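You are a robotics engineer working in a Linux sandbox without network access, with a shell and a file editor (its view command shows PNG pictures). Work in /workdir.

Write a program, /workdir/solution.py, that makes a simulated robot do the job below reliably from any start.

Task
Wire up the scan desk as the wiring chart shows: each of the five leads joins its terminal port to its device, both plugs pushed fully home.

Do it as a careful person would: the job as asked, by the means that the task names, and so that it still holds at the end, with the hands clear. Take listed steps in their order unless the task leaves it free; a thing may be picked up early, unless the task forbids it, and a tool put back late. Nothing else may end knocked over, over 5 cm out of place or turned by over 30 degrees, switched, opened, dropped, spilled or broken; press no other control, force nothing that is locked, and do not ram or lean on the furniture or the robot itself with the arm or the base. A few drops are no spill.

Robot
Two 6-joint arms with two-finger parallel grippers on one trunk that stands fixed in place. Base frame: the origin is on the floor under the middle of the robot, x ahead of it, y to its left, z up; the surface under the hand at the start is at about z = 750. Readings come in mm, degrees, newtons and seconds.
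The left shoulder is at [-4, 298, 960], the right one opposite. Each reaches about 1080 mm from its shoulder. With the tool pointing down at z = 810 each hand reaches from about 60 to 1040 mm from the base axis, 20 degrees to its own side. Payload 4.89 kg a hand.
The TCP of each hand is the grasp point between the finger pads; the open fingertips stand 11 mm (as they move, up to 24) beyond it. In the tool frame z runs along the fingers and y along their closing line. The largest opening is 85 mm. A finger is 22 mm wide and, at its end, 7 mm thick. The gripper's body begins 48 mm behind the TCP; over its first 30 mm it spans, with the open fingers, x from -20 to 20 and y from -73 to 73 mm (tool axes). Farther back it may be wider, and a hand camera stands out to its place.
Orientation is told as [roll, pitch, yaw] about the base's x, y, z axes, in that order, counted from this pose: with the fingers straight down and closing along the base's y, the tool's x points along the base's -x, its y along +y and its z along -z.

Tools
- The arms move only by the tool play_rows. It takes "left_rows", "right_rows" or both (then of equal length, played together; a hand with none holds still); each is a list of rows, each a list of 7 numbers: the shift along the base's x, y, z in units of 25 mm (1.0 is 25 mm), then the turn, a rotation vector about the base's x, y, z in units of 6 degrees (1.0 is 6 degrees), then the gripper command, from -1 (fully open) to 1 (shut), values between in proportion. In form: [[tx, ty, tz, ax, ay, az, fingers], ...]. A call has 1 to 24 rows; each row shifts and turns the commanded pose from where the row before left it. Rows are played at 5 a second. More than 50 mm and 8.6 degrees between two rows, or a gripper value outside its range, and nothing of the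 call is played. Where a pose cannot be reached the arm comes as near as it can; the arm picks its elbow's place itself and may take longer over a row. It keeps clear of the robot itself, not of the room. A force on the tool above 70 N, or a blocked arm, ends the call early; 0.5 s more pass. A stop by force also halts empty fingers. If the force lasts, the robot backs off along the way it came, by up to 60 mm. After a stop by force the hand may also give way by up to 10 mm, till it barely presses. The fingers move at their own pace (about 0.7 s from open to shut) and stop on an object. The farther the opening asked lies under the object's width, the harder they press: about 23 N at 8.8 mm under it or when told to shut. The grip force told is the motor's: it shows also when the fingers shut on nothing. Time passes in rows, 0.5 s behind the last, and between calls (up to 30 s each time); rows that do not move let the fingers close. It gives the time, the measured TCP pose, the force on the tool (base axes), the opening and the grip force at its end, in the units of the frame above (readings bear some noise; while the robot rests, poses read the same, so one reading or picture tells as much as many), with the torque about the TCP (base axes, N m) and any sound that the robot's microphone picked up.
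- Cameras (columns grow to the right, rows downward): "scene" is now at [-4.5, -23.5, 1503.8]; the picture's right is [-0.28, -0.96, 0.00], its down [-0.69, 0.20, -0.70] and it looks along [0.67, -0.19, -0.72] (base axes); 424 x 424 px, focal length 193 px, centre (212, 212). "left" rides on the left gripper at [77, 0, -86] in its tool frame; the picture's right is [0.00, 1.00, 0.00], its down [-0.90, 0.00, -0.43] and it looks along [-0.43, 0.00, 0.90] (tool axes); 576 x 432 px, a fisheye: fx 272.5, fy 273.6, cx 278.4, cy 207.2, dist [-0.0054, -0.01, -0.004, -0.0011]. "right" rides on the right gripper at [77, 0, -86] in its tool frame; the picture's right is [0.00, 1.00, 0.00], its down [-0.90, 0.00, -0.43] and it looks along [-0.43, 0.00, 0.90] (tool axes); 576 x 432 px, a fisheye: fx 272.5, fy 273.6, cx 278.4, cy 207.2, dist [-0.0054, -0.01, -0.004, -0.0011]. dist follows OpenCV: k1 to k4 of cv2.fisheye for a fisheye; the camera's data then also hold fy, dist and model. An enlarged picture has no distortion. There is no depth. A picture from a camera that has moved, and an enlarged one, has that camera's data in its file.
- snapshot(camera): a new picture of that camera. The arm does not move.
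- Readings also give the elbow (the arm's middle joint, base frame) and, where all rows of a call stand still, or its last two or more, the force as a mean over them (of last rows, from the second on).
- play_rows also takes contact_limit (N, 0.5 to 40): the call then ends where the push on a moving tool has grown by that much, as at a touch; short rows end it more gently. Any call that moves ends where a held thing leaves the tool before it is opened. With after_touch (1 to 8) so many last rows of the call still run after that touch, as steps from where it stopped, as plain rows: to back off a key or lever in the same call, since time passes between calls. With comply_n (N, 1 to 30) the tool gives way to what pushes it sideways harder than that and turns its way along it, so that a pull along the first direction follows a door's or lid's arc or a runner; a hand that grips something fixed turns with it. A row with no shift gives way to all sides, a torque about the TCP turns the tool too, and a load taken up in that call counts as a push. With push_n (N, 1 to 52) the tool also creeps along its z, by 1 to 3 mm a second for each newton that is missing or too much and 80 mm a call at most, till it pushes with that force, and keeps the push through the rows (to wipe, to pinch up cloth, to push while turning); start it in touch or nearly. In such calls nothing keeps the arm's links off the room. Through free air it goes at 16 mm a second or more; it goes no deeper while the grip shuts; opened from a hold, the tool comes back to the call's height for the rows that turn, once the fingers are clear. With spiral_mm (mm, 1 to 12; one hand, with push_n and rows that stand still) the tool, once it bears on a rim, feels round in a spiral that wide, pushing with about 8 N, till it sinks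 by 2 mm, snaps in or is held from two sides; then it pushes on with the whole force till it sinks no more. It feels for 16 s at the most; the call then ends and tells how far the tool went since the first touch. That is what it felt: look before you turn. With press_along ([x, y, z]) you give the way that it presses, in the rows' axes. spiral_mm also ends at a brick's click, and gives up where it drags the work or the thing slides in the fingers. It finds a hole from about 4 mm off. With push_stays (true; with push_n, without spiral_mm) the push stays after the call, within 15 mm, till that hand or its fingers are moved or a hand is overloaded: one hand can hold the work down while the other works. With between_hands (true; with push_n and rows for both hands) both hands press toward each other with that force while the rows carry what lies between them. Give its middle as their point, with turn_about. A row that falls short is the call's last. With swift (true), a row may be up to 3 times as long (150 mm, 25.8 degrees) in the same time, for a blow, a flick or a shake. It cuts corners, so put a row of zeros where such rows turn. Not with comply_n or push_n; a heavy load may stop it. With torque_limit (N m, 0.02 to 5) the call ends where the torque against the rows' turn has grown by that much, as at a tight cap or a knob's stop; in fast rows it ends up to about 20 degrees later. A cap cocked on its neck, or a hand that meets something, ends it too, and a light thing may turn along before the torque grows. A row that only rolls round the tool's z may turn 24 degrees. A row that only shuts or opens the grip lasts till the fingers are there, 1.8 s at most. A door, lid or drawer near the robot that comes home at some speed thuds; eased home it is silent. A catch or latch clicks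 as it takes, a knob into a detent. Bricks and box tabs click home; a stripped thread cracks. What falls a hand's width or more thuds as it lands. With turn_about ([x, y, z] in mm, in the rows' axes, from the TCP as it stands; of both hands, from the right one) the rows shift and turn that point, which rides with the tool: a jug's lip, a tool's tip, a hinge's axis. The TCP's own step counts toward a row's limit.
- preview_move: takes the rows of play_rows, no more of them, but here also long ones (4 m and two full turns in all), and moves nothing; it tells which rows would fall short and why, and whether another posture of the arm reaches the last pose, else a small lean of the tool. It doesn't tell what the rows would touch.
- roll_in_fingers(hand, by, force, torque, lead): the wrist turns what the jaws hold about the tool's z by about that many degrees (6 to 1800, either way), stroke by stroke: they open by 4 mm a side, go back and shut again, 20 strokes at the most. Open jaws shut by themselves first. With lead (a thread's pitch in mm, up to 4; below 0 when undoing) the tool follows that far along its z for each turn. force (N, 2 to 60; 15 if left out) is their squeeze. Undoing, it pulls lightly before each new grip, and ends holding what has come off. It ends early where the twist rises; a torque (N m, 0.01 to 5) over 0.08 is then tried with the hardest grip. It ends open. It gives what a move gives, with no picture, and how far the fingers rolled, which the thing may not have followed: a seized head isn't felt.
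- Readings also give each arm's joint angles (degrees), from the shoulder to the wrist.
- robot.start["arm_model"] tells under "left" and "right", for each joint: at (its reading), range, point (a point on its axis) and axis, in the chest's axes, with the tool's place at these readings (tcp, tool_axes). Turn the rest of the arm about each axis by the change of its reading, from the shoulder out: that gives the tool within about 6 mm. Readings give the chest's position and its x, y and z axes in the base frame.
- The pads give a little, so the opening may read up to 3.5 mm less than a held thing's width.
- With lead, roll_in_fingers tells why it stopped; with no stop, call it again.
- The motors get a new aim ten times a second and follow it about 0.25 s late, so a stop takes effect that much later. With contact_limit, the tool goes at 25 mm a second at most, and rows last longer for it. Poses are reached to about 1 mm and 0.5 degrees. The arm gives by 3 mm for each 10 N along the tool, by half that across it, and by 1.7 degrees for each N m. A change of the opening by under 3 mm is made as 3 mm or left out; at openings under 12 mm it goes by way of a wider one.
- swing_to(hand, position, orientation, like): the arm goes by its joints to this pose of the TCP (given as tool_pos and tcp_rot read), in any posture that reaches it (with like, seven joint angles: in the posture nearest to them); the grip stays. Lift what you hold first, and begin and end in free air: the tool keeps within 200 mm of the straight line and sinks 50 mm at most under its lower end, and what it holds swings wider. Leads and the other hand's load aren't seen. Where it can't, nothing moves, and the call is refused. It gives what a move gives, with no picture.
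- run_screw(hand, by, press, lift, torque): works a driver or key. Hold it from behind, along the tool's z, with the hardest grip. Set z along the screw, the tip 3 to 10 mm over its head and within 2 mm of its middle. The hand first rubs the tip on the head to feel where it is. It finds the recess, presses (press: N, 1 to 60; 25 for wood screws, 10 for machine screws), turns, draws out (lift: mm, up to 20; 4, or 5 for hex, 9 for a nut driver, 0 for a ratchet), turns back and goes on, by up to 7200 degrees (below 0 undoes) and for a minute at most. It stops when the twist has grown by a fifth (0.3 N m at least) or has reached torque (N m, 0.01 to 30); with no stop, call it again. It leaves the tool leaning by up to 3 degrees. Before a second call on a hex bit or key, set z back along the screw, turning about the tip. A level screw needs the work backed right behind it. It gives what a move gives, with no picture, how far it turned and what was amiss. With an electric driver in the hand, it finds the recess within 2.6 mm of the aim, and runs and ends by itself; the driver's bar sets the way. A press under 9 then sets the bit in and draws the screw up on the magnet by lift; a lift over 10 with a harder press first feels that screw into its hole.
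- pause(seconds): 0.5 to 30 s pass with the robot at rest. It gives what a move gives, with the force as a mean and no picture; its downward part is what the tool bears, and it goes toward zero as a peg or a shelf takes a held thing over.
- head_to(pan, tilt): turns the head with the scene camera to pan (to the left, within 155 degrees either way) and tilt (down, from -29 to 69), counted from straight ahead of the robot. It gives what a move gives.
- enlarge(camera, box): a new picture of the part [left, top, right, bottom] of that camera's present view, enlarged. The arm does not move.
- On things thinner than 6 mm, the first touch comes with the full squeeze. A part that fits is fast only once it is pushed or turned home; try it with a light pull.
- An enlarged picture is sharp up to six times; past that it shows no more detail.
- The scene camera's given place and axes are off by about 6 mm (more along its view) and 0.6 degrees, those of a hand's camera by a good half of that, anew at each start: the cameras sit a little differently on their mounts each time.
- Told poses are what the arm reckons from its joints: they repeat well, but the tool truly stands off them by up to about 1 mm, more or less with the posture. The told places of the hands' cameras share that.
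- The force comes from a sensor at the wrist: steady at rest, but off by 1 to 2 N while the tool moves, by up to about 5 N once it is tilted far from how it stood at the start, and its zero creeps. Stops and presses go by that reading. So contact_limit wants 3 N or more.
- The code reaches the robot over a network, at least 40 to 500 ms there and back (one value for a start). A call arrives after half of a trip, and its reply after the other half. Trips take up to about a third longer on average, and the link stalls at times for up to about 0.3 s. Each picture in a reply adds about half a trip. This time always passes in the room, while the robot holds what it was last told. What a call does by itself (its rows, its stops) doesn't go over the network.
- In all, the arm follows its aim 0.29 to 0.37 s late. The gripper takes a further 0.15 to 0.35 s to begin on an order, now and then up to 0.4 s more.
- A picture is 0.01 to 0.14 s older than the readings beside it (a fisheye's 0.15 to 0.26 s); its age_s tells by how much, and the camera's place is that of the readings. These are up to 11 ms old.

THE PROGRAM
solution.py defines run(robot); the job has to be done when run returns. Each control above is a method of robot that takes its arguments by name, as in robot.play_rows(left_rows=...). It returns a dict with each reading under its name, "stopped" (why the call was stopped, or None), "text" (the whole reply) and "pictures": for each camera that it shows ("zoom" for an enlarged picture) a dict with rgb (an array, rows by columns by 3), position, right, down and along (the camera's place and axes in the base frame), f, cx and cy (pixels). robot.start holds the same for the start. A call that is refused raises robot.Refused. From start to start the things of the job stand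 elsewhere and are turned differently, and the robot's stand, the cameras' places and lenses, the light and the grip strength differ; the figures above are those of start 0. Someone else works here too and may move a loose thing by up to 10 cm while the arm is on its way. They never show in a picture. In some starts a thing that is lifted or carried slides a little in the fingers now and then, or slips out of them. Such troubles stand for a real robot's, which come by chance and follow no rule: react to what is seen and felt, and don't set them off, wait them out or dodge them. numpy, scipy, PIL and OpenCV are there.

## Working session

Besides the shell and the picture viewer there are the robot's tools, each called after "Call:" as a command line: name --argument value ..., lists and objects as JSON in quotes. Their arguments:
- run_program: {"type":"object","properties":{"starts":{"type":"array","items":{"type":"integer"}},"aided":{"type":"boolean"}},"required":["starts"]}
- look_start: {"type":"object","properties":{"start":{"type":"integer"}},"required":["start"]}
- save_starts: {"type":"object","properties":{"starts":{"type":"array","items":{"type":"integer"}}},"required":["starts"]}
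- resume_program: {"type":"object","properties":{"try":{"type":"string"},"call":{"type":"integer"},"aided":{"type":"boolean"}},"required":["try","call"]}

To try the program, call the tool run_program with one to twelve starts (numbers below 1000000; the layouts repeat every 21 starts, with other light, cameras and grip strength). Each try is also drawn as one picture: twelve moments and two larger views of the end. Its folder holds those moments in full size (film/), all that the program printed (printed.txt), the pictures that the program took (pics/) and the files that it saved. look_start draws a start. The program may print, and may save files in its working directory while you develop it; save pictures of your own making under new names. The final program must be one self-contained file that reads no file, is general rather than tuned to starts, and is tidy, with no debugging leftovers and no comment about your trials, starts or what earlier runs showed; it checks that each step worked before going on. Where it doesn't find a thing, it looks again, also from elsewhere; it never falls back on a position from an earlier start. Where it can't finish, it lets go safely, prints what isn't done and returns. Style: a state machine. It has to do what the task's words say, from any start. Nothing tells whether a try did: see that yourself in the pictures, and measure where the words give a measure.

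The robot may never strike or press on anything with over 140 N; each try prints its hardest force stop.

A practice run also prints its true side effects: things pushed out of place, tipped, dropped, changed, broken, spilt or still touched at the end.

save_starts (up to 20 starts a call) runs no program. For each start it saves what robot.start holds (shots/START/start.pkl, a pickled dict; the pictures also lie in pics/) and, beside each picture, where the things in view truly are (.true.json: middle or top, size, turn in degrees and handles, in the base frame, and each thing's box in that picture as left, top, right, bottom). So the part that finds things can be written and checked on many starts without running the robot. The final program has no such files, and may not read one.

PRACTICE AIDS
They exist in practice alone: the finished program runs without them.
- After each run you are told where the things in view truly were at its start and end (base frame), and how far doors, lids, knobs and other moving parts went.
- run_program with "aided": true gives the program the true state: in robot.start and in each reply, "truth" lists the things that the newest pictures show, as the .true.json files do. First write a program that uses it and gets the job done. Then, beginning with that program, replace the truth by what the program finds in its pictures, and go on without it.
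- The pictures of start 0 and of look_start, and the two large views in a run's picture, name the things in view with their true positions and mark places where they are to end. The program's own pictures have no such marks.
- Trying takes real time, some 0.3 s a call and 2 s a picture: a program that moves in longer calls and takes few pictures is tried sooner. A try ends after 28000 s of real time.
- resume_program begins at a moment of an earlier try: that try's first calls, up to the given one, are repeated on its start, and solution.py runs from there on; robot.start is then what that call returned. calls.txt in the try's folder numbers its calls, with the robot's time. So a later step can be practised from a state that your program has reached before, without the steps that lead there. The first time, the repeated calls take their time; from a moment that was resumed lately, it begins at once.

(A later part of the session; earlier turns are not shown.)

```bash
cd /workdir && cat src/30_sockets.py && cat dev/dbg.py && cat dev/build.py && cat /tmp/a.py
```

```text
# ---------------------------------------------------------------- sockets and the chart

@dataclass(eq=False)
class Socket:
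    place: np.ndarray
    kind: Kind = None
    label: np.ndarray = None
    filled: bool = False
    failures: int = 0


def socket_pattern(kind, size, step, blur):
    """The light plate of a socket with its dark hole, as seen from the front."""
    points = np.abs(grid(np.zeros(3), X, Y, size, step)[..., :2])
    half = np.array(kind.hole) / 2
    inside = half[0] - np.linalg.norm(points, axis=-1) if kind.round else np.min(half - points, -1)
    return (1 / (1 + np.exp(np.clip(inside / blur, -20, 20)))).astype(np.float32)


def front_patch(view, middle, inward, size, step):
    """A head-on, grey picture of a piece of the devices' fronts, in which coloured glints are dark."""
    grey = view.rgb.min(axis=2).astype(np.float32)
    excess = step / view.scale(middle)
    if excess > 1.5:
        grey = cv2.GaussianBlur(grey, (0, 0), excess / 2.5)
    return view.sample(grid(middle, np.cross(inward, Z), -Z, size, step), grey)


def socket_candidates(view, depths):
    """Places that look like a socket, as (score, place), taking them to be at the usual height."""
    height = np.array([0.0, 0.0, DESK_Z + SOCKET_RISE])
    middle = view.on_plane(view.size / 2, height, Z)
    found = []
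    for x in depths:
        centre, size = np.array([x, middle[1], height[2]]), (700, 66)
        points = grid(centre, -Y, -Z, size, 1.0)
        patch = front_patch(view, centre, X, size, 1.0)
        inner = (BEZEL[0] - 4, BEZEL[1] - 4)
        score = np.max([cv2.matchTemplate(patch, socket_pattern(kind, inner, 1.0, 0.6), cv2.TM_CCOEFF_NORMED)
                        for kind in KINDS], axis=0)
        left, top = int(inner[0] // 2), int(inner[1] // 2)
        for v, u in np.argwhere((score > 0.55) & (score == cv2.dilate(score, np.ones((9, 9))))):
            point = points[v + top, u + left]
            if view.shows(point, 14):
                found.append((float(score[v, u]), view.on_plane(view.project(point), height, Z)))
    return found


def socket_row(views):
    """The sockets from left to right: the best straight row among all that looks like one."""
    found = []
    depths = np.arange(760.0, 1100.0, 60.0)
    for score, place in sorted((c for view in views for c in socket_candidates(view, depths)), key=lambda c: -c[0]):
        if all(np.linalg.norm(place - other) > 9 for _, other in found):
            found.append((score, place))
    scores, places = np.array([c[0] for c in found]), np.array([c[1] for c in found])
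    best, row = 0.0, []
    for i, j in zip(*np.triu_indices(min(len(found), 25), 1)):
        along = places[j] - places[i]
        if abs(along[1]) < max(150, 4 * abs(along[0])):
            continue
        near = []
        for k in np.flatnonzero(np.abs((places - places[i]) @ np.cross(along, Z)) < 4 * np.linalg.norm(along)):
            if len(near) < 2 * LEAD_COUNT and all(abs(places[k, 1] - places[n, 1]) > BEZEL[0] for n in near):
                near.append(k)
        if scores[near].sum() > best:
            best, row = scores[near].sum(), near
    return [Socket(place) for place in sorted(places[row], key=lambda p: -p[1])]


def match_socket(view, place, inward, kinds, reach, size=(BEZEL[0] - 3, BEZEL[1] - 3)):
    """The socket within reach of a place, as (score, its place on the same plane, its kind)."""
    step = 0.2 if reach < 8 else 0.4
    patch = np.log(front_patch(view, place, inward, np.array(size) + 2 * reach, step) + 20)
    best = (-1.0, place, None)
    for kind in kinds:
        pattern = socket_pattern(kind, size, step, max(0.15, 0.5 * view.scale(place)))
        score, shift = peak(cv2.matchTemplate(patch, pattern, cv2.TM_CCOEFF_NORMED))
        if score > best[0]:
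            best = (score, place + step * (shift[0] * np.cross(inward, Z) - shift[1] * Z), kind)
    return best


def first_sightings(view, sockets):
    """Pair the roughly known sockets with what a hand's camera shows, allowing them one common shift."""
    places = np.array([socket.place for socket in sockets])
    found = socket_candidates(view, places[:, 0].mean() + np.array([-20.0, 0.0, 20.0]))
    best, pairs = 0.0, {}
    for shift in (place - known for _, place in found for known in places):
        if np.linalg.norm(shift) < 55:
            near = {index: (score, place) for score, place in sorted(found, key=lambda c: c[0])
                    for index in np.flatnonzero(np.linalg.norm(places + shift - place, axis=1) < 9)}
            total = sum(score ** 3 for score, _ in near.values()) - np.linalg.norm(shift) / 300
            if total > best:
                best, pairs = total, near
    return [(index, view.project(place)) for index, (_, place) in pairs.items()]


def adjust(shots, places, mounts):
    """Find the sockets' places and the hand cameras' mount errors that explain all sightings.

    shots is a list of (arm's index, view, [(socket's index, pixel)]). Returns also each sighting's error.
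    """
    def unpack(values):
        return values[:places.size].reshape(-1, 3), values[places.size:].reshape(-1, 6)

    def errors(values):
        where, mount = unpack(values)
        return np.concatenate([(view.mounted(mount[arm]).project(where[index]) - pixel) * view.scale(where[index])
                               for arm, view, sightings in shots for index, pixel in sightings])

    def residuals(values):
        where, mount = unpack(values)
        off_line = where[:, 0] - np.polyval(np.polyfit(where[:, 1], where[:, 0], 1), where[:, 1])
        return np.concatenate([errors(values) / 0.4, (mount / [4, 4, 4, 0.4, 0.4, 0.4]).ravel(), off_line / 0.7,
                               (where[:, 2] - where[:, 2].mean()) / 0.7, (where - places).ravel() / 100])

    fit = least_squares(residuals, np.concatenate([places.ravel(), mounts.ravel()]), loss="soft_l1", xtol=1e-6)
    return *unpack(fit.x), np.linalg.norm(errors(fit.x).reshape(-1, 2), axis=1)


def chart_bars(view):
    """The chart's coloured bars from top to bottom, as (left end, right end, (hue, saturation)), or none."""
    rgb = view.rgb.astype(np.float32) + 8
    relative = cv2.GaussianBlur(rgb, (0, 0), 1.5, sigmaY=0.6) / cv2.GaussianBlur(rgb, (0, 0), view.focal[0] / 40)
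    strength = np.ptp(relative, axis=2) / np.maximum(relative.max(axis=2), 0.8)
    hue, saturation, _ = view.hsv()
    _, labels, boxes, _ = cv2.connectedComponentsWithStats((strength > 0.12).astype(np.uint8))
    bars = []
    for index in np.flatnonzero(boxes[1:, 2] > np.maximum(view.focal[0] / 20, 4 * boxes[1:, 3])) + 1:
        v, u = np.nonzero(labels == index)
        weight = strength[v, u]
        line = np.polyfit(u, v, 1, w=weight)
        strong = u[weight > 0.5 * weight.max()]
        ends = [np.array([x, np.polyval(line, x)]) for x in (strong.min() - 0.5, strong.max() + 0.5)]
        mean = np.sum(weight ** 4 * np.exp(1j * np.radians(hue[v, u])))
        bars.append((*ends, (float(np.degrees(np.angle(mean))), float(np.percentile(saturation[v, u], 90)))))
    for left, right, _ in bars:
        length = right[0] - left[0]
        stack = [bar for bar in bars if abs(bar[0][0] - left[0]) + abs(bar[1][0] - right[0]) < 0.5 * length
                 and abs(bar[0][1] - left[1]) < 1.3 * length]
        hues = np.sort([bar[2][0] % 360 for bar in stack])
        if len(stack) == LEAD_COUNT and np.diff(hues, append=hues[0] + 360).min() > 15:
            return sorted(stack, key=lambda bar: bar[0][1])
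    return []


def chart_label(view, bars, row, side):
    """The word in the box at one end of a bar (side 0 is left), upright and cut close, ink bright."""
    start, end = bars[row][1 - side], bars[row][side]
    down = (bars[-1][side] - bars[0][side]) / (len(bars) - 1)
    along = np.linspace(0.0, 0.85, 255)[::2 * side - 1]
    pixels = (end + along[None, :, None] * (end - start) + np.linspace(-0.62, 0.38, 75)[:, None, None] * down)
    pixels = pixels.astype(np.float32)
    grey = cv2.remap(view.rgb.mean(axis=2).astype(np.float32), pixels[..., 0], pixels[..., 1], cv2.INTER_CUBIC)
    near = grey[22:53, :150] if side else grey[22:53, -150:]
    low, high = np.percentile(near, [5, 95])
    ink = np.clip((grey - low) / (high - low), 0, 1)
    if side:
        ink = 1 - ink
    boxes = cv2.connectedComponentsWithStats((ink > 0.55).astype(np.uint8))[2]
    letters = np.array([box[:4] for box in boxes[1:]
                        if 14 < box[3] < 46 and abs(box[1] + box[3] / 2 - 37) < 13 and box[2] > 6 and box[4] > 70
                        and box[4] > 0.25 * box[2] * box[3] and box[0] > 4 and box[0] + box[2] < 251]).reshape(-1, 4)
    if len(letters) == 0:
        raise Trouble("a word of the chart can't be made out")
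    (left, top), (right, bottom) = letters[:, :2].min(0), (letters[:, :2] + letters[:, 2:]).max(0)
    return ink[max(top - 3, 0):bottom + 3, max(left - 3, 0):right + 3].astype(np.float32)


def socket_label(view, place, inward):
    return front_patch(view, place + LABEL_RISE * Z, inward, (76, 16), 0.4)


def likeness(word, label):
    """How well a word of the chart matches the middle of a socket's label, in either polarity."""
    best = 0.0
    for width in range(50, label.shape[1] - 24, 3):
        margin = (label.shape[1] - width) // 2 - 8
        for stretch in (0.8, 0.9, 1.0, 1.12, 1.25):
            height = round(width * word.shape[0] / word.shape[1] * stretch)
            if 15 <= height <= label.shape[0] - 4:
                pattern = cv2.resize(word, (width, height), interpolation=cv2.INTER_AREA)
                score = cv2.matchTemplate(label[:, margin:-margin], pattern, cv2.TM_CCOEFF_NORMED)
                best = max(best, float(np.abs(score).max()))
    return best


_LOG=None
def dbg(*a):
    global _LOG
    if _LOG is None: _LOG=open('log.txt','w')
    f=lambda v:('['+' '.join('%.1f'%x for x in np.ravel(v))+']' if isinstance(v,np.ndarray) else '%.2f'%v if isinstance(v,(float,np.floating)) else str(v))
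    print(*map(f,a),file=_LOG,flush=True)
import pickle
_N=[0]; _VIEWS={}
def dbg_play(arm,n,options):
    r=arm.reading
    ex=[l for l in r['text'].split('\n') if not l.startswith(('time','left_','right_','chest','head','left joints','right joints','stopped'))]
    dbg('    .',r['time'],arm.side[0],n,'p',arm.position,'e',arm.position-arm.aim,'F',arm.force,'w',arm.width,(r['stopped'] or '')[:110],*ex)
def dbg_view(view):
    _N[0]+=1; view.number=_N[0]
    _VIEWS[_N[0]]={k:v for k,v in view.__dict__.items() if k not in('_hsv','_masks','rgb')}; pickle.dump(_VIEWS,open('views.pkl','wb'))
def dbg_keep(name,*things):
    def plain(x):
        if isinstance(x,View): return {'View':{k:v for k,v in x.__dict__.items() if k not in('_hsv','_masks')}}
        if isinstance(x,Socket): return x.place
        if isinstance(x,(list,tuple)): return [plain(y) for y in x]
        return x
    pickle.dump(plain(things),open(name+'.pkl','wb'))
def dbg_load(f):
    def back(x):
        if isinstance(x,dict) and 'View' in x:
            v=View.__new__(View); v.__dict__.update(x['View']); v._hsv=None; v._masks={}; return v
        if isinstance(x,list): return [back(y) for y in x]
        return x
    return back(pickle.load(open(f,'rb')))
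def dbg_plug(p):
    e=Rotation.from_matrix(p.axes).as_euler('xyz',degrees=True)
    return '(%.1f %.1f %.1f | %.1f %.1f %.1f)'%(*p.place,*e)
def dbg_truth(arm,lead,plug):
    t=[x for x in arm.robot_last.get('truth',[]) if x['name'].endswith('plug')] if hasattr(arm,'robot_last') else []
    c=(plug.nose+plug.tail)/2
    if t:
        x=min(t,key=lambda x:np.linalg.norm(np.array(x['centre'])-c)); dbg('      truth',x['name'],'err',c-x['centre'],'hd',x['yaw']+90,'tilt',x['tilt'],x.get('foot_top_z'))
DBG_TIME=800
import glob,sys,re
mode=sys.argv[1] if len(sys.argv)>1 else 'lib'
s=''.join(open(f).read() for f in sorted(glob.glob('/workdir/src/*.py')))
if mode=='final':
    s=''.join(l for l in s.splitlines(True) if not l.rstrip().endswith('# DBG'))
    open('/workdir/solution.py','w').write(s)
else:
    s+='\n'+open('/workdir/dev/dbg.py').read()
    open('/workdir/dev/sol.py','w').write(s)
    if mode!='lib':
        if mode!='dev': s+='\n'+open(mode).read()
        open('/workdir/solution.py','w').write(s)
import sys; sys.path.insert(0,'/workdir/dev')
from ef import *
def midline(view,position,axes,width):
    points=grid(position+axes@[11.0,0,12.0],axes[:,1],axes[:,2],(width+18,16),0.1)
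    grey=np.log(view.sample(points).astype(np.float32).mean(axis=2)+10)
    edges=np.sqrt(np.abs(np.gradient(cv2.GaussianBlur(grey,(0,0),1.5).mean(axis=0))))[None].astype(np.float32)
    n=edges.shape[1]
    sc=cv2.matchTemplate(np.pad(edges,((0,0),(40,40)),mode='edge'),edges[:,::-1].copy(),cv2.TM_CCOEFF_NORMED)[0]
    k=np.argmax(sc); return (k-40)*0.05,sc[k],view.sample(points)
ims=[]
for d in ('014_start0','014_start1','014_start3','014_start5'):
    r=Run(d); out=[]
    for i,l in enumerate(r.log):
        if l.startswith('    .'): m=re.search(r' (\w) \d+ p \[(.*?)\].* w (\S+)',l); P=np.array(m[2].split(),float); w=float(m[3]); arm=m[1]
        if l.startswith('== aim'):
            n=int(r.log[i+1].split()[1]) if r.log[i+1].startswith('   held') else None
            if n:
                v=r.view(n); y,s,im=midline(v,P,v.tool,w); last='%s%s:%.2f/%.2f'%(arm,l.split()[2],y,s); keep=im
        if l.startswith('   pressed'): out.append(last); ims.append(cv2.copyMakeBorder(keep,0,4,0,4,0))
    print(d,*out)
sheet(ims[::2],5,'/tmp/o.png',0.8)
```

```bash
cd /workdir && cat dev/sum.py dev/seg.py dev/rv.py && ls && ls tries 2>/dev/null | tail
```

```text
import sys,re
# sum.py run : one line per attempt
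for d in sys.argv[1:]:
    print('#####',d); t=0; out=''
    for l in open('/workdir/runs/'+d+'/log.txt'):
        l=l.rstrip()
        if l.startswith('    .'):
            t=float(l.split()[1])
            if 'pop' in l: out+=' POP'
            if 'thud' in l: out+=' THUD'
            if 'left the tool' in l: out+=' LOST'
        elif l.startswith('== inspect'): out+='\n%4d s%s'%(t,l.split()[2]) if not out.endswith('>') else ''
        elif l.startswith('   wide'): out+=' v'+l.split()[1]
        elif l.startswith('   fit'):
            a=re.findall(r'-?\d+\.\d+',l); out+=' (%.0f %.0f %.0f r%.0f p%.0f h%.0f %s)'%(*map(float,a[:6]),a[6])
        elif l.startswith('   holds'): out+=' shift@'+l.split('take ')[1].split('.')[0]+('H' if l.endswith('8.50') else '')+'>'
        elif l.startswith('   spot'): pass
        elif l.startswith('== take'): out+=' take'
        elif l.startswith('   hole'):
            m=re.search(r'slip (\[.*\]) (\S+) (\S+)',l); out+=' a(%.1f,%.0f)'%(float(m.group(2)),float(m.group(3)))
        elif l.startswith('   push'): last=l.split()[1:]
        elif l.startswith('== aim') and out.endswith(')') and ' a(' in out[-12:]: out+='x%.0f'%float(last[0])
        elif l.startswith('   pressed'): out+=' OK'+l.split('nose')[1]
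        elif l.startswith('!!'): out+=' !!'+l[3:45]
        elif l.startswith(('== overview','== check')): out+='\n%4d %s'%(t,l.split()[1])
        elif l.startswith('   seated'): out+=' %s:%s/%s'%(l.split()[2],l.split()[3][1:],l.split()[-1])
    print(out)
import sys,re
# seg.py run t0 t1 : compact log between sim times
t=0; t0,t1=float(sys.argv[2]),float(sys.argv[3])
for l in open('/workdir/runs/'+sys.argv[1]+'/log.txt'):
    l=l.rstrip()
    if l.startswith('    .'): t=float(l.split()[1])
    if t0<=t<=t1:
        l=re.sub(r'\s+',' ',l).replace('stopped in row','STOP').replace('the force on the tool changed by as much as was asked; the commanded pose now l','').replace('-0.0','0').replace(' 0.0',' 0')
        print((' ' if l.startswith((' push',' truth',' off')) else '\n')+l[:230],end='')
print()
# helpers: views of a run by number
import sys,glob,pickle,re,ast; sys.path.insert(0,'/workdir/dev')
from sol import *
np.set_printoptions(precision=2,suppress=True,linewidth=200)
class Run:
    def __init__(s,name):
        s.d='/workdir/runs/'+name+'/'; s.v=pickle.load(open(s.d+'views.pkl','rb'))
        s.files=sorted(glob.glob(s.d+'pics/*_zoom.png'),key=lambda f:int(f.split('/')[-1].split('_')[0]))
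        s.log=open(s.d+'log.txt').read().split('\n')
        l=[x for x in s.log if x.startswith('chart')][-1]
        s.colours=ast.literal_eval(l[l.index('[('):])
    def file(s,n): return s.files[n-1]
    def view(s,n):
        v=View.__new__(View); v.__dict__.update(s.v[n]); v._hsv=None; v._masks={}; v.rgb=cv2.imread(s.files[n-1])[:,:,::-1].copy(); return v
    def lead(s,row):
        c=s.colours; return Lead(row+1,c[row],c[:row]+c[row+1:],KINDS[max(row-2,0)],[])
def plug_of(kind,t):
    a=[float(x) for x in re.findall(r'-?\d+\.\d+',t)]
    return Plug(kind,np.array(a[:3]),turn(*a[3:6]))
def draw(v,plug,im,col=(0,255,255)):
    px=v.project(plug.at(body_corners(plug.kind))); cv2.polylines(im,[cv2.convexHull((px*16).astype(np.int32))],True,col,1,cv2.LINE_AA,4)
def dots(v,pts,im,col):
    for p in v.project(pts): cv2.circle(im,(int(p[0]),int(p[1])),1,col,-1)
def sheet(ims,cols,out,scale=1):
    H=max(i.shape[0] for i in ims); W=max(i.shape[1] for i in ims)
    ims=[cv2.copyMakeBorder(np.ascontiguousarray(i),0,H-i.shape[0],0,W-i.shape[1],0) for i in ims]
    while len(ims)%cols: ims.append(np.zeros_like(ims[0]))
    im=np.vstack([np.hstack(ims[i:i+cols]) for i in range(0,len(ims),cols)])
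    cv2.imwrite(out,cv2.resize(im,None,fx=scale,fy=scale,interpolation=cv2.INTER_AREA)[:,:,::-1])
dev
pics
runs
shots
solution.py
src
start0
view
```

```bash
cd /workdir && python dev/sum.py 014_start0 014_start1 | cut -c1-330
```

```text
##### 014_start0

  52 overview
  65 s2 v23 (870 -85 755 r-0 p-0 h-12 0.89) take a(0.4,0) OK [9.3 0.1 0.3]
 110 s4 v28 (872 -218 755 r-0 p-0 h-27 0.89) take a(0.7,2)x2 a(0.3,0)x2 a(0.2,0)x2 a(0.7,2)x2 a(0.5,0) OK [9.5 -2.1 0.2]
 192 s0 v37 (799 14 755 r-0 p0 h-3 0.67) shift@-102> v40 (797 58 753 r8 p0 h13 0.83) take a(0.5,4) OK [12.1 -0.2 -1.6]
 260 s1 v45 (884 -20 755 r-0 p0 h-10 0.88) take a(0.5,1) OK [9.5 0.8 -0.6]
 297 s3 v50 (803 -64 755 r0 p0 h-33 0.79) shift@-14> v53 (802 -87 755 r-0 p0 h-41 0.71) take a(0.2,2) OK [12.1 0.8 -0.3]
 365 s9 v58 (840 -576 756 r-0 p0 h-12 0.91) take a(0.5,2)x14 a(2.9,4)x13 a(1.7,2)x13 a(0.7,3)x13 a(5.5,2)x11 a(1.8,5)x7 a(3.4,5) !!the plug doesn't go into the hole
 539 s6 v69 (861 -503 756 r-0 p-0 h8 0.90) take !!the plug is not seen well between the fing
 568 s9 v74 (836 -576 756 r0 p0 h-14 0.91) take a(3.2,5) !!the right arm fell short of its aim
 617 s6 v79 (853 -502 756 r0 p-0 h6 0.91) take a(0.2,1) OK [13.7 0.1 0.1]
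 658 s8 v84 (854 -404 758 r2 p0 h38 0.82) take a(0.3,1)x-2 a(0.4,1)x-2 a(0.1,1)x-3 a(0.4,1)x-2 a(0.2,1)x6 a(0.2,1)x-2 a(0.1,1) !!the plug doesn't go into the hole
 748 s8 v95 (852 -402 756 r-0 p-0 h42 0.80) take a(0.3,1)x1 a(0.5,1)x1 a(0.1,0)x1 a(0.5,1)x1 a(0.1,0)x9 a(0.8,0)x-0 a(0.1,0) !!the plug doesn't go into the hole
##### 014_start1

  53 overview
  67 s2 v24 (831 -142 755 r0 p-0 h13 0.84) take a(0.3,0) OK [10.0 0.7 -0.9]
 112 s1 v29 (813 -78 755 r0 p-0 h16 0.83) take a(0.3,0) OK [10.1 0.4 -0.8]
 147 s8 v34 (863 -512 756 r-0 p0 h-16 0.75) take a(0.3,0)x1 a(0.5,0)x1 a(0.6,0)x1 a(0.6,0)x1 a(0.5,0)x10 a(0.5,0)x0 a(0.3,0) !!the plug doesn't go into the hole
 250 s5 v45 (882 -446 756 r-0 p-0 h-1 0.77) take a(0.2,1) OK [13.9 -0.2 -1.2]
 289 s7 v50 (857 -287 755 r-0 p0 h11 0.72) take a(0.2,0)x1 a(0.2,0)x1 a(0.5,1) OK [10.3 0.6 -1.0]
 344 s4 v57 (820 -219 756 r7 p1 h37 0.81) shift@-32H> !!the fingers met something on their way dow
 359 s0 v60 (819 94 755 r-0 p0 h-16 0.72) take a(0.4,1) OK [11.1 0.7 -0.7]
 400 s9 v65 (825 -679 756 r0 p-0 h-15 0.92) take a(0.4,0) OK [14.4 -0.0 -0.9]
 444 s6 v70 (841 -615 756 r0 p-0 h-14 0.91) take !!the plug is not seen well between the fing
 473 s4 v75 (820 -219 755 r-0 p0 h36 0.77) shift@-54> v78 (827 -234 755 r-0 p0 h31 0.82) take a(0.2,0) OK [10.3 -0.0 -0.8] POP
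 531 s3 v83 (800 30 755 r-0 p0 h-14 0.58) take a(0.5,2)x12 a(0.3,1)x4 a(0.4,1) OK [13.0 0.1 -1.6] POP
 609 s8 v90 (868 -510 756 r0 p0 h-18 0.75) take a(0.5,2) OK [14.0 0.3 -1.1] POP
 647 s6 v95 (835 -614 756 r0 p0 h-15 0.90) take a(0.4,1) OK [14.9 0.5 -1.3] POP !!the right arm fell short of its aim
 689 check 9:0.4/0.85 8:-1.1/0.14 8:-1.2/0.13 8:-1.5/0.06 7:-2.1/0.90 take POP a(0.4,0) OK [9.2 -0.2 1.2]
 735 overview
 740 s8 v111 (896 -569 756 r0 p0 h-25 0.77) take a(0.1,1)x1 a(0.4,1)x1 a(0.2,0)x1 a(0.3,1)x1 a(0.1,1) OK [13.3 -1.5 -0.7]
```

```bash
cd /workdir && python dev/seg.py 014_start0 60 125 | cut -c1-260
```

```text
 . 65.70 r 19 p [448.1 -749.7 1100.6] e [-1.9 0.3 0.6] F [-0.2 0.4 0.2] w 50.40
 1 0.96 (865.7 -78.9 755.0 | 0 0 -12.0)
 1 0.94 (879.7 -14.9 755.0 | 0 0 -12.0)
 1 0.91 (879.7 -14.9 755.0 | 0 0 -12.0)
 1 0.90 (865.7 -78.9 755.0 | 0 0 -12.0)
 1 0.51 (815.1 -70.1 755.0 | 0 0 172.0)
 1 0.51 (917.5 -592.1 755.0 | 0 0 84.0)
 3 0.93 (837.4 -269.6 755.0 | 0 0 -28.0)
 3 0.93 (867.4 -211.6 755.0 | 0 0 -28.0)
 3 0.52 (791.2 -247.3 755.0 | 0 0 156.0)
 4 0.94 (789.8 -348.2 756.5 | 0 0 28.0)
 4 0.91 (848.7 -393.5 756.5 | 0 0 36.0)
 4 0.88 (790.8 -347.2 756.5 | 0 0 28.0)
 4 0.87 (847.7 -393.5 756.5 | 0 0 36.0)
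 2 0.85 (794.0 -46.0 755.0 | 0 0 -4.0)
 2 0.83 (793.0 -46.0 755.0 | 0 0 -4.0)
 2 0.56 (795.0 21.0 755.0 | 0 0 4.0)
 5 0.92 (832.7 -564.1 755.5 | 0 0 -12.0)
 5 0.91 (847.7 -496.1 755.5 | 0 0 -12.0)
 5 0.66 (780.6 -550.9 755.5 | 0 0 164.0)
== choose None
== inspect 2
 . 77.90 r 21 p [834.5 -21.5 976.7] e [-0.5 0.2 0.1] F [-0.3 -1.1 -0.6] w 50.40
 wide 23 ['(869.7 -84.9 755.0 | 0 0 -12.0)', '(883.7 -20.9 755.0 | 0 0 -12.0)']
 . 80.40 r 6 p [853.6 -117.7 874.1] e [-0.7 -0.3 -0.2] F [1.7 0.4 1.1] w 50.40
 fit 24 (870.2 -85.1 755.0 | 0 0 -11.7) 0.89  truth blue plug err [0 0.8 0] hd -12.00 tilt 90 [750.0, 760.0]
 cover [] [0, 0] [True, True]
== take 2
 . 82.90 r 6 p [847.9 -81.0 822.5] e [-0.5 -0.4 0] F [-0.1 -0.3 -0.2] w 49.90
 hover 25 (870.1 -84.9 755.0 | 0 0 -11.9) 0.89
 . 84.40 r 2 p [847.1 -80.2 807.4] e [-1.3 0.2 -0.1] F [0.1 -0.5 0.8] w 29.10
 . 86.20 r 5 p [848.0 -80.3 784.3] e [-0.4 0.1 0.8] F [-0.1 0.2 -0.3] w 29.10
 . 87.90 r 4 p [848.1 -80.5 777.5] e [-0.3 -0.1 0] F [-0.4 -0.4 0.4] w 29.10
 . 89.50 r 2 p [848.1 -80.5 777.6] e [-0.3 -0.1 0.1] F [-0.2 -0.5 0.9] w 16.90
 held 26 guess (870.2 -85.1 755.0 | 0 0 -11.8) fit (870.5 -84.6 755.0 | 0 0 -12.5) 0.59  truth blue plug err [0.4 0.5 0] hd -12.00 tilt 90 [750.0, 760.0]
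 held 26 guess (870.5 -84.6 755.0 | 0 0 -12.5) fit (870.7 -84.6 754.8 | 0 0.6 -12.5) 0.60  truth blue plug err [0.5 0.5 0] hd -12.00 tilt 90 [750.0, 760.0]
== carry 2
 . 93.10 r 12 p [857.9 -140.9 815.4] e [-0.9 -0.1 0.1] F [-0.7 -0.9 0] w 16.90
== aim 2
 held 27 guess (880.8 -140.0 792.6 | 0 0.6 0) fit (881.8 -139.8 792.3 | 0 0.7 0) 0.62  truth blue plug err [1.3 0.2 -0.5] hd 1.00 tilt 90 [788.0, 798.0]
 hole 0.98 [0.0 0.2 0.5] slip [-0.8 0.2 0.6] 0.40 07
== line_up 2
 . 95.30 r 5 p [876.4 -140.3 815.5] e [-0.9 0.3 -0.3] F [0.2 -0.1 -0.3] w 16.90
 . 96.50 r 2 p [880.0 -140.7 815.9] e [-1.1 0.2 -0.2] F [0.1 -0.2 0.3] w 16.90  off [-2.8 -0.2 0.1] poke 0
== press 2
 . 97.80 r 2 p [884.7 -140.3 815.9] e [-1.4 0.6 -0.2] F [-3.8 -0.9 -0.3] w 16.90  push 1.90 3.90
 . 99.00 r 2 p [885.3 -140.4 815.7] e [-2.3 0.5 -0.4] F [-5.2 -0.6 -0.1] w 16.90  push 2.46 5.30
 . 100.20 r 2 p [885.8 -140.6 815.8] e [-3.3 0.3 -0.3] F [-8.4 -0.7 1.3] w 16.90  push 2.92 8.50
 . 101.50 r 2 p [887.1 -140.7 816.1] e [-3.5 0.2 0] F [-9.0 -0.3 0.9] w 16.90  push 4.18 9.10
 . 102.70 r 2 p [887.4 -140.5 815.9] e [-4.7 0.4 -0.2] F [-11.9 -2.0 1.2] w 16.90  push 4.44 12.00
 . 103.90 r 2 p [888.3 -140.6 816.1] e [-5.3 0.3 0] F [-14.8 -2.8 1.4] w 16.90  push 5.26 14.90
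 . 105.20 r 2 p [891.0 -140.7 815.8] e [-4.1 0.2 -0.3] F [-9.3 -1.3 0.4] w 16.90 heard: snap  push 8.08 9.40
== release 2
 . 106.20 r 1 p [892.3 -140.7 815.9] e [-4.0 0.2 -0.2] F [-10.3 -0.3 1.6] w 16.90
 pressed nose [9.3 0.1 0.3]
 . 107.50 r 2 p [892.1 -140.6 815.6] e [-0.2 0.1 -0.3] F [2.3 -0.3 -0.8] w 16.90
 . 109.10 r 2 p [891.1 -140.6 815.5] e [-1.2 0.1 -0.4] F [0.2 0.1 -0.3] w 26.00
 . 110.50 r 3 p [875.0 -140.7 857.8] e [-1.8 0.2 -0.4] F [0.1 0.5 -0.3] w 26.00
== choose 2
== inspect 4
 . 112.80 r 7 p [857.0 -153.6 976.5] e [-1.5 0.3 -0.1] F [-0.8 -0.7 -0.8] w 49.90
 wide 28 ['(872.4 -218.6 755.0 | 0 0 -28.0)', '(842.4 -276.6 755.0 | 0 0 -28.0)']
 . 115.40 r 6 p [846.7 -245.4 874.1] e [-1.9 0.2 -0.2] F [0.5 0.1 0.7] w 49.90
 fit 29 (872.5 -217.8 755.0 | 0 0 -26.7) 0.89  truth red plug err [-0.4 0.7 0] hd -27.00 tilt 90 [750.0, 760.0]
 cover [] [0, 0] [True, True]
== take 4
 . 117.80 r 6 p [851.3 -207.5 822.1] e [-1.4 0.3 -0.4] F [-0.3 -0.9 -0.2] w 49.90
 hover 30 (873.0 -217.6 755.0 | 0 0 -26.8) 0.89
 . 119.30 r 2 p [851.5 -207.6 807.6] e [-1.7 0 0.1] F [-0.9 -1.4 0] w 29.10
 . 121.20 r 5 p [851.5 -207.4 783.7] e [-1.7 0.2 0.2] F [-0.2 -1.3 -0.5] w 29.10
 . 122.80 r 4 p [851.4 -207.5 777.4] e [-1.8 0.1 -0.1] F [-0.4 -0.2 0] w 29.10
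 . 124.50 r 2 p [851.4 -207.5 777.5] e [-1.8 0.1 0] F [-0.3 0 0.3] w 16.90
 held 31 guess (872.4 -218.0 755.0 | 0 0 -26.6) fit (872.3 -219.6 755.0 | 0 0 -32.0) 0.68  truth red plug err [0.0 -0.9 0] hd -26.00 tilt 90 [750.0, 760.0]
 held 31 guess (872.3 -219.6 755.0 | 0 0 -32.0) fit (872.8 -219.9 754.7 | 0 0.7 -32.3) 0.68  truth red plug err [0.5 -1.1 -0.2] hd -26.00 tilt 90 [750.0, 760.0]
== carry 4
```

```bash
cd /workdir && cat > dev/push.py <<'E'
import sys
for d in sys.argv[1:]:
    print('#####',d); out=''
    for l in open('/workdir/runs/'+d+'/log.txt'):
        a=l.split()
        if l.startswith(('== press','== shove')):
            if out: print(out)
            out=a[1][0]+a[2]+':'
        elif l.startswith('   push'): out+=' %.1f/%.0f'%(float(a[1]),float(a[2]))
        elif l.startswith('    .') and 'snap' in l: out+=' S'
        elif l.startswith('    .') and 'pop' in l: out+=' POP'
    print(out)
E
python dev/push.py 014_start0 014_start1 014_start3 | cut -c1-150
```

```text
##### 014_start0
p2: 1.9/4 2.5/5 2.9/8 4.2/9 4.4/12 5.3/15 S 8.1/9
p4: 1.6/6 1.7/8 1.6/14
p4: 1.6/3 1.6/7 1.6/10 1.7/17
p4: 1.5/3 1.6/8 1.6/12 1.6/19
p4: 1.6/2 1.6/7 1.6/10 1.7/17
p4: 2.0/1 2.8/5 3.6/6 4.5/7 4.9/9 5.3/11 6.1/14 8.2/14 8.5/17 S 9.5/17
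p0: 2.9/-0 3.9/2 4.7/4 5.1/5 6.3/8 6.9/10 7.3/12 7.9/15 S 11.4/9
p1: 1.1/3 1.4/9 3.2/9 3.3/10 4.8/12 5.4/15 5.6/16 S 9.3/10
p3: 2.8/-0 3.8/2 4.5/3 5.6/5 6.6/7 7.1/10 7.6/13 8.0/17 8.4/17 S 12.2/10
p9: 1.7/4 3.0/4 4.1/5 4.9/6 7.2/4 7.2/7 8.0/12 8.2/13 8.8/16 9.4/18 10.7/18 12.2/18 13.9/18
p9: 3.0/-1 3.2/1 3.7/2 6.1/3 6.5/5 7.0/7 7.6/10 7.9/11 9.5/14 9.6/16 10.7/19 11.3/19 13.0/19
p9: 1.8/1 3.5/0 3.8/3 3.9/7 7.3/4 8.0/6 10.0/4 10.3/8 10.3/11 11.0/13 12.1/15 12.3/16 13.1/20
p9: 2.5/-1 3.6/2 3.6/6 3.7/10 3.7/13 3.7/20 4.4/21 5.7/21 6.9/22 8.0/21 10.0/21 12.0/20 12.9/19
p9: 2.1/1 4.0/2 5.8/2 7.3/1 8.2/1 8.9/4 8.9/7 9.1/10 10.2/14 10.7/16 11.0/20 11.1/24 11.0/26
p9: 2.6/-0 3.9/0 4.9/0 6.6/0 6.8/3 6.9/10 7.1/13 7.2/18 7.2/22 7.2/25 7.2/31
p9: 1.5/2 1.6/7 2.1/12 2.2/13
p9: 2.6/3 3.7/3 4.4/6 4.8/8 5.6/11 6.0/14 8.4/11 8.4/14 8.6/17 9.1/20 11.7/19 12.7/19 14.5/20
p6: 2.4/0 3.4/3 4.4/5 6.2/4 7.6/4 8.0/7 8.8/10 9.2/11 9.9/14 S 12.7/9
p8: -2.0/14
p8: -2.0/14
p8: -2.9/17
p8: -2.1/17
p8: 1.4/5 1.8/5 4.1/4 4.8/7 5.2/11 5.5/14 5.7/18 5.8/21 6.1/24 6.5/27
p8: -2.0/11 -2.0/16
p8: -2.4/14
p8: 0.8/4 0.7/10 0.8/13 0.8/20
p8: 0.7/6 0.8/10 0.8/17
p8: 0.8/9 0.8/10 0.8/17
p8: 0.5/7 0.6/10 0.5/17
p8: 1.8/2 2.4/3 3.6/5 4.1/6 6.6/4 7.1/8 7.3/11 7.9/15 8.1/19 8.2/22 8.5/25
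p8: -0.0/9 -0.1/14
p8: -0.0/9 -0.0/13
##### 014_start1
p2: 1.3/1 1.7/5 2.9/5 3.6/8 5.0/9 5.3/12 5.8/14 S 9.1/8
p1: 1.5/1 2.6/4 3.2/6 3.7/9 4.7/8 5.3/12 6.0/15 S 9.2/8
p8: 1.0/6 1.1/10 1.1/13
p8: 0.8/4 0.8/10 0.9/14
p8: 0.9/3 1.0/6 1.0/13
p8: 1.0/5 0.9/9 1.0/13 0.9/21
p8: 1.9/-0 3.2/1 3.7/4 4.7/5 6.9/4 7.4/6 8.3/9 8.6/14 9.0/17 9.2/21 9.5/24 9.8/28
p8: 0.4/6 0.4/13 0.4/16
p8: 1.0/4 1.0/10 1.0/13
p5: 2.5/1 3.6/3 4.5/5 5.3/6 7.5/5 7.9/8 8.3/10 9.0/13 9.8/16 S 13.1/10
p7: 1.5/2 1.5/7 1.5/14
p7: 1.2/3 1.1/7 1.2/11 1.2/18
p7: 2.1/2 3.1/4 3.6/7 4.1/8 5.3/10 6.0/14 6.5/16 S 10.2/10
p0: 2.0/-0 3.0/0 4.1/4 4.3/5 4.9/8 5.8/9 6.6/12 7.4/15 S 10.7/8
p9: 2.4/1 3.4/3 4.2/5 4.9/6 7.4/4 7.9/5 8.6/9 9.3/12 9.7/13 10.2/16 S 14.0/9
p4: 2.2/1 2.6/3 3.4/5 4.0/8 5.2/10 5.6/13 6.5/15 S 9.5/8 POP
p3: 3.1/1 4.1/1 4.6/2 6.1/4 6.8/5 7.4/9 7.5/10 7.9/13 8.2/17 8.9/20 9.4/24 11.2/23 11.5/27
p3: 2.6/-0 3.8/-0 4.2/2 4.3/10 4.3/13 4.2/16 4.3/20 4.3/27
p3: 2.7/-0 4.4/1 5.3/3 6.2/4 6.7/7 7.5/8 8.3/11 8.6/14 9.0/17 9.5/20 S 12.9/12 POP
p8: 2.1/1 3.0/2 4.2/5 5.0/6 7.0/4 7.8/7 8.4/10 9.2/12 9.3/15 9.7/18 S 13.4/10 POP
p6: 2.7/2 3.3/2 4.6/5 5.1/6 7.1/3 8.1/5 9.0/8 9.7/10 10.2/13 10.5/14 S 13.9/9 POP
p7: 8.8/8 9.1/11 9.2/16 9.3/19 9.3/26 POP
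p7: 1.5/2 2.4/4 2.7/7 3.8/8 4.5/11 4.8/13 5.5/16 S 8.9/8
p8: 0.9/3 0.9/7 1.0/15
p8: 0.9/4 0.9/11 1.0/14
p8: 0.8/2 0.8/7 0.8/14
p8: 0.7/5 0.7/10 0.8/16
p8: 2.1/1 3.5/3 4.3/5 5.0/6 7.2/5 7.7/7 8.7/10 9.0/13 9.5/15 11.3/14 12.0/17 S 13.2/17
##### 014_start3
p2: 0.1/7 0.1/12 0.1/15
p2: 0.2/8 0.3/13
p2: -0.4/8 -0.3/12 -0.3/20
p2: 1.2/4 2.1/8 2.3/11 3.5/11 4.1/14 4.6/16 S 8.3/10
p5: -0.5/10 -0.5/17
p5: -0.3/12 -0.3/16
p5: -0.6/10 -0.5/14
p5: 1.9/3 3.3/6 5.4/4 6.0/6 6.2/7 6.8/10 7.7/13 8.2/16 S 12.0/10
p8: -0.4/8 -0.4/15
p8: 1.1/2 1.9/4 3.3/6 4.9/4 6.0/5 6.4/8 7.2/11 7.7/13 8.0/15 S 11.4/9
p7: 0.1/7 0.1/11 0.2/17
p7: 0.1/9 0.2/13 0.2/16
p7: -0.2/9 -0.3/14
p7: 1.3/2 2.3/6 3.3/8 3.8/10 4.3/12 5.1/15 S 8.3/10
p4: 1.1/6 1.1/10 1.0/13 1.0/16
p4: 1.1/6 1.1/10 1.1/13 1.1/16
p4: 0.4/8 0.4/14
p4: 2.1/4 2.5/5 3.1/8 4.6/10 5.0/12 5.4/15 S 8.6/9
p0: 1.0/4 2.0/8 2.7/8 3.3/12 4.4/15 4.7/16 S 8.3/9
p3: 1.5/4 2.3/6 2.6/9 3.6/10 4.3/12 5.1/15 S 8.3/9
p1: 0.8/6 0.8/10 0.9/17
p1: 0.9/6 0.8/9 0.9/16
p1: 0.9/7 0.8/12 0.9/17
p1: 1.9/4 2.7/6 3.5/8 4.4/11 4.6/12 5.5/15 S 8.7/9
p9: 2.1/2 3.3/4 4.2/6 6.3/4 7.1/6 7.9/8 8.3/10 9.0/14 9.7/16 S 13.1/10
p6: 2.2/2 3.4/5 4.0/6 6.4/4 6.8/6 7.1/7 7.9/10 8.6/12 9.4/16 S 13.0/9
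p6: 7.1/10 7.8/13 8.1/15 8.7/18 9.9/19 10.7/20 18.0/4 19.3/6 20.7/6 21.8/6 22.3/8 23.7/8 24.8/11
p6: 5.6/14 5.6/15 6.4/19 6.8/21 7.9/24 9.6/22 10.4/23 11.6/24 13.7/24 14.0/25 15.3/25 POP
p6: 0.5/6 0.6/10 0.6/17
p6: 2.3/2 3.7/4 4.8/5 5.2/7 7.7/4 7.8/8 7.9/11 8.4/16 8.8/17 9.1/21 9.1/25
p6: 1.8/3 1.7/7 1.8/14
p6: 2.1/3 3.1/4 4.2/4 5.7/5 6.4/6 8.6/3 8.7/7 9.4/12 9.6/13 10.0/17 10.1/23 10.1/26
p6: 1.8/2 1.9/7 1.9/11 1.9/17
p6: 1.7/4 1.6/10 1.7/14
```

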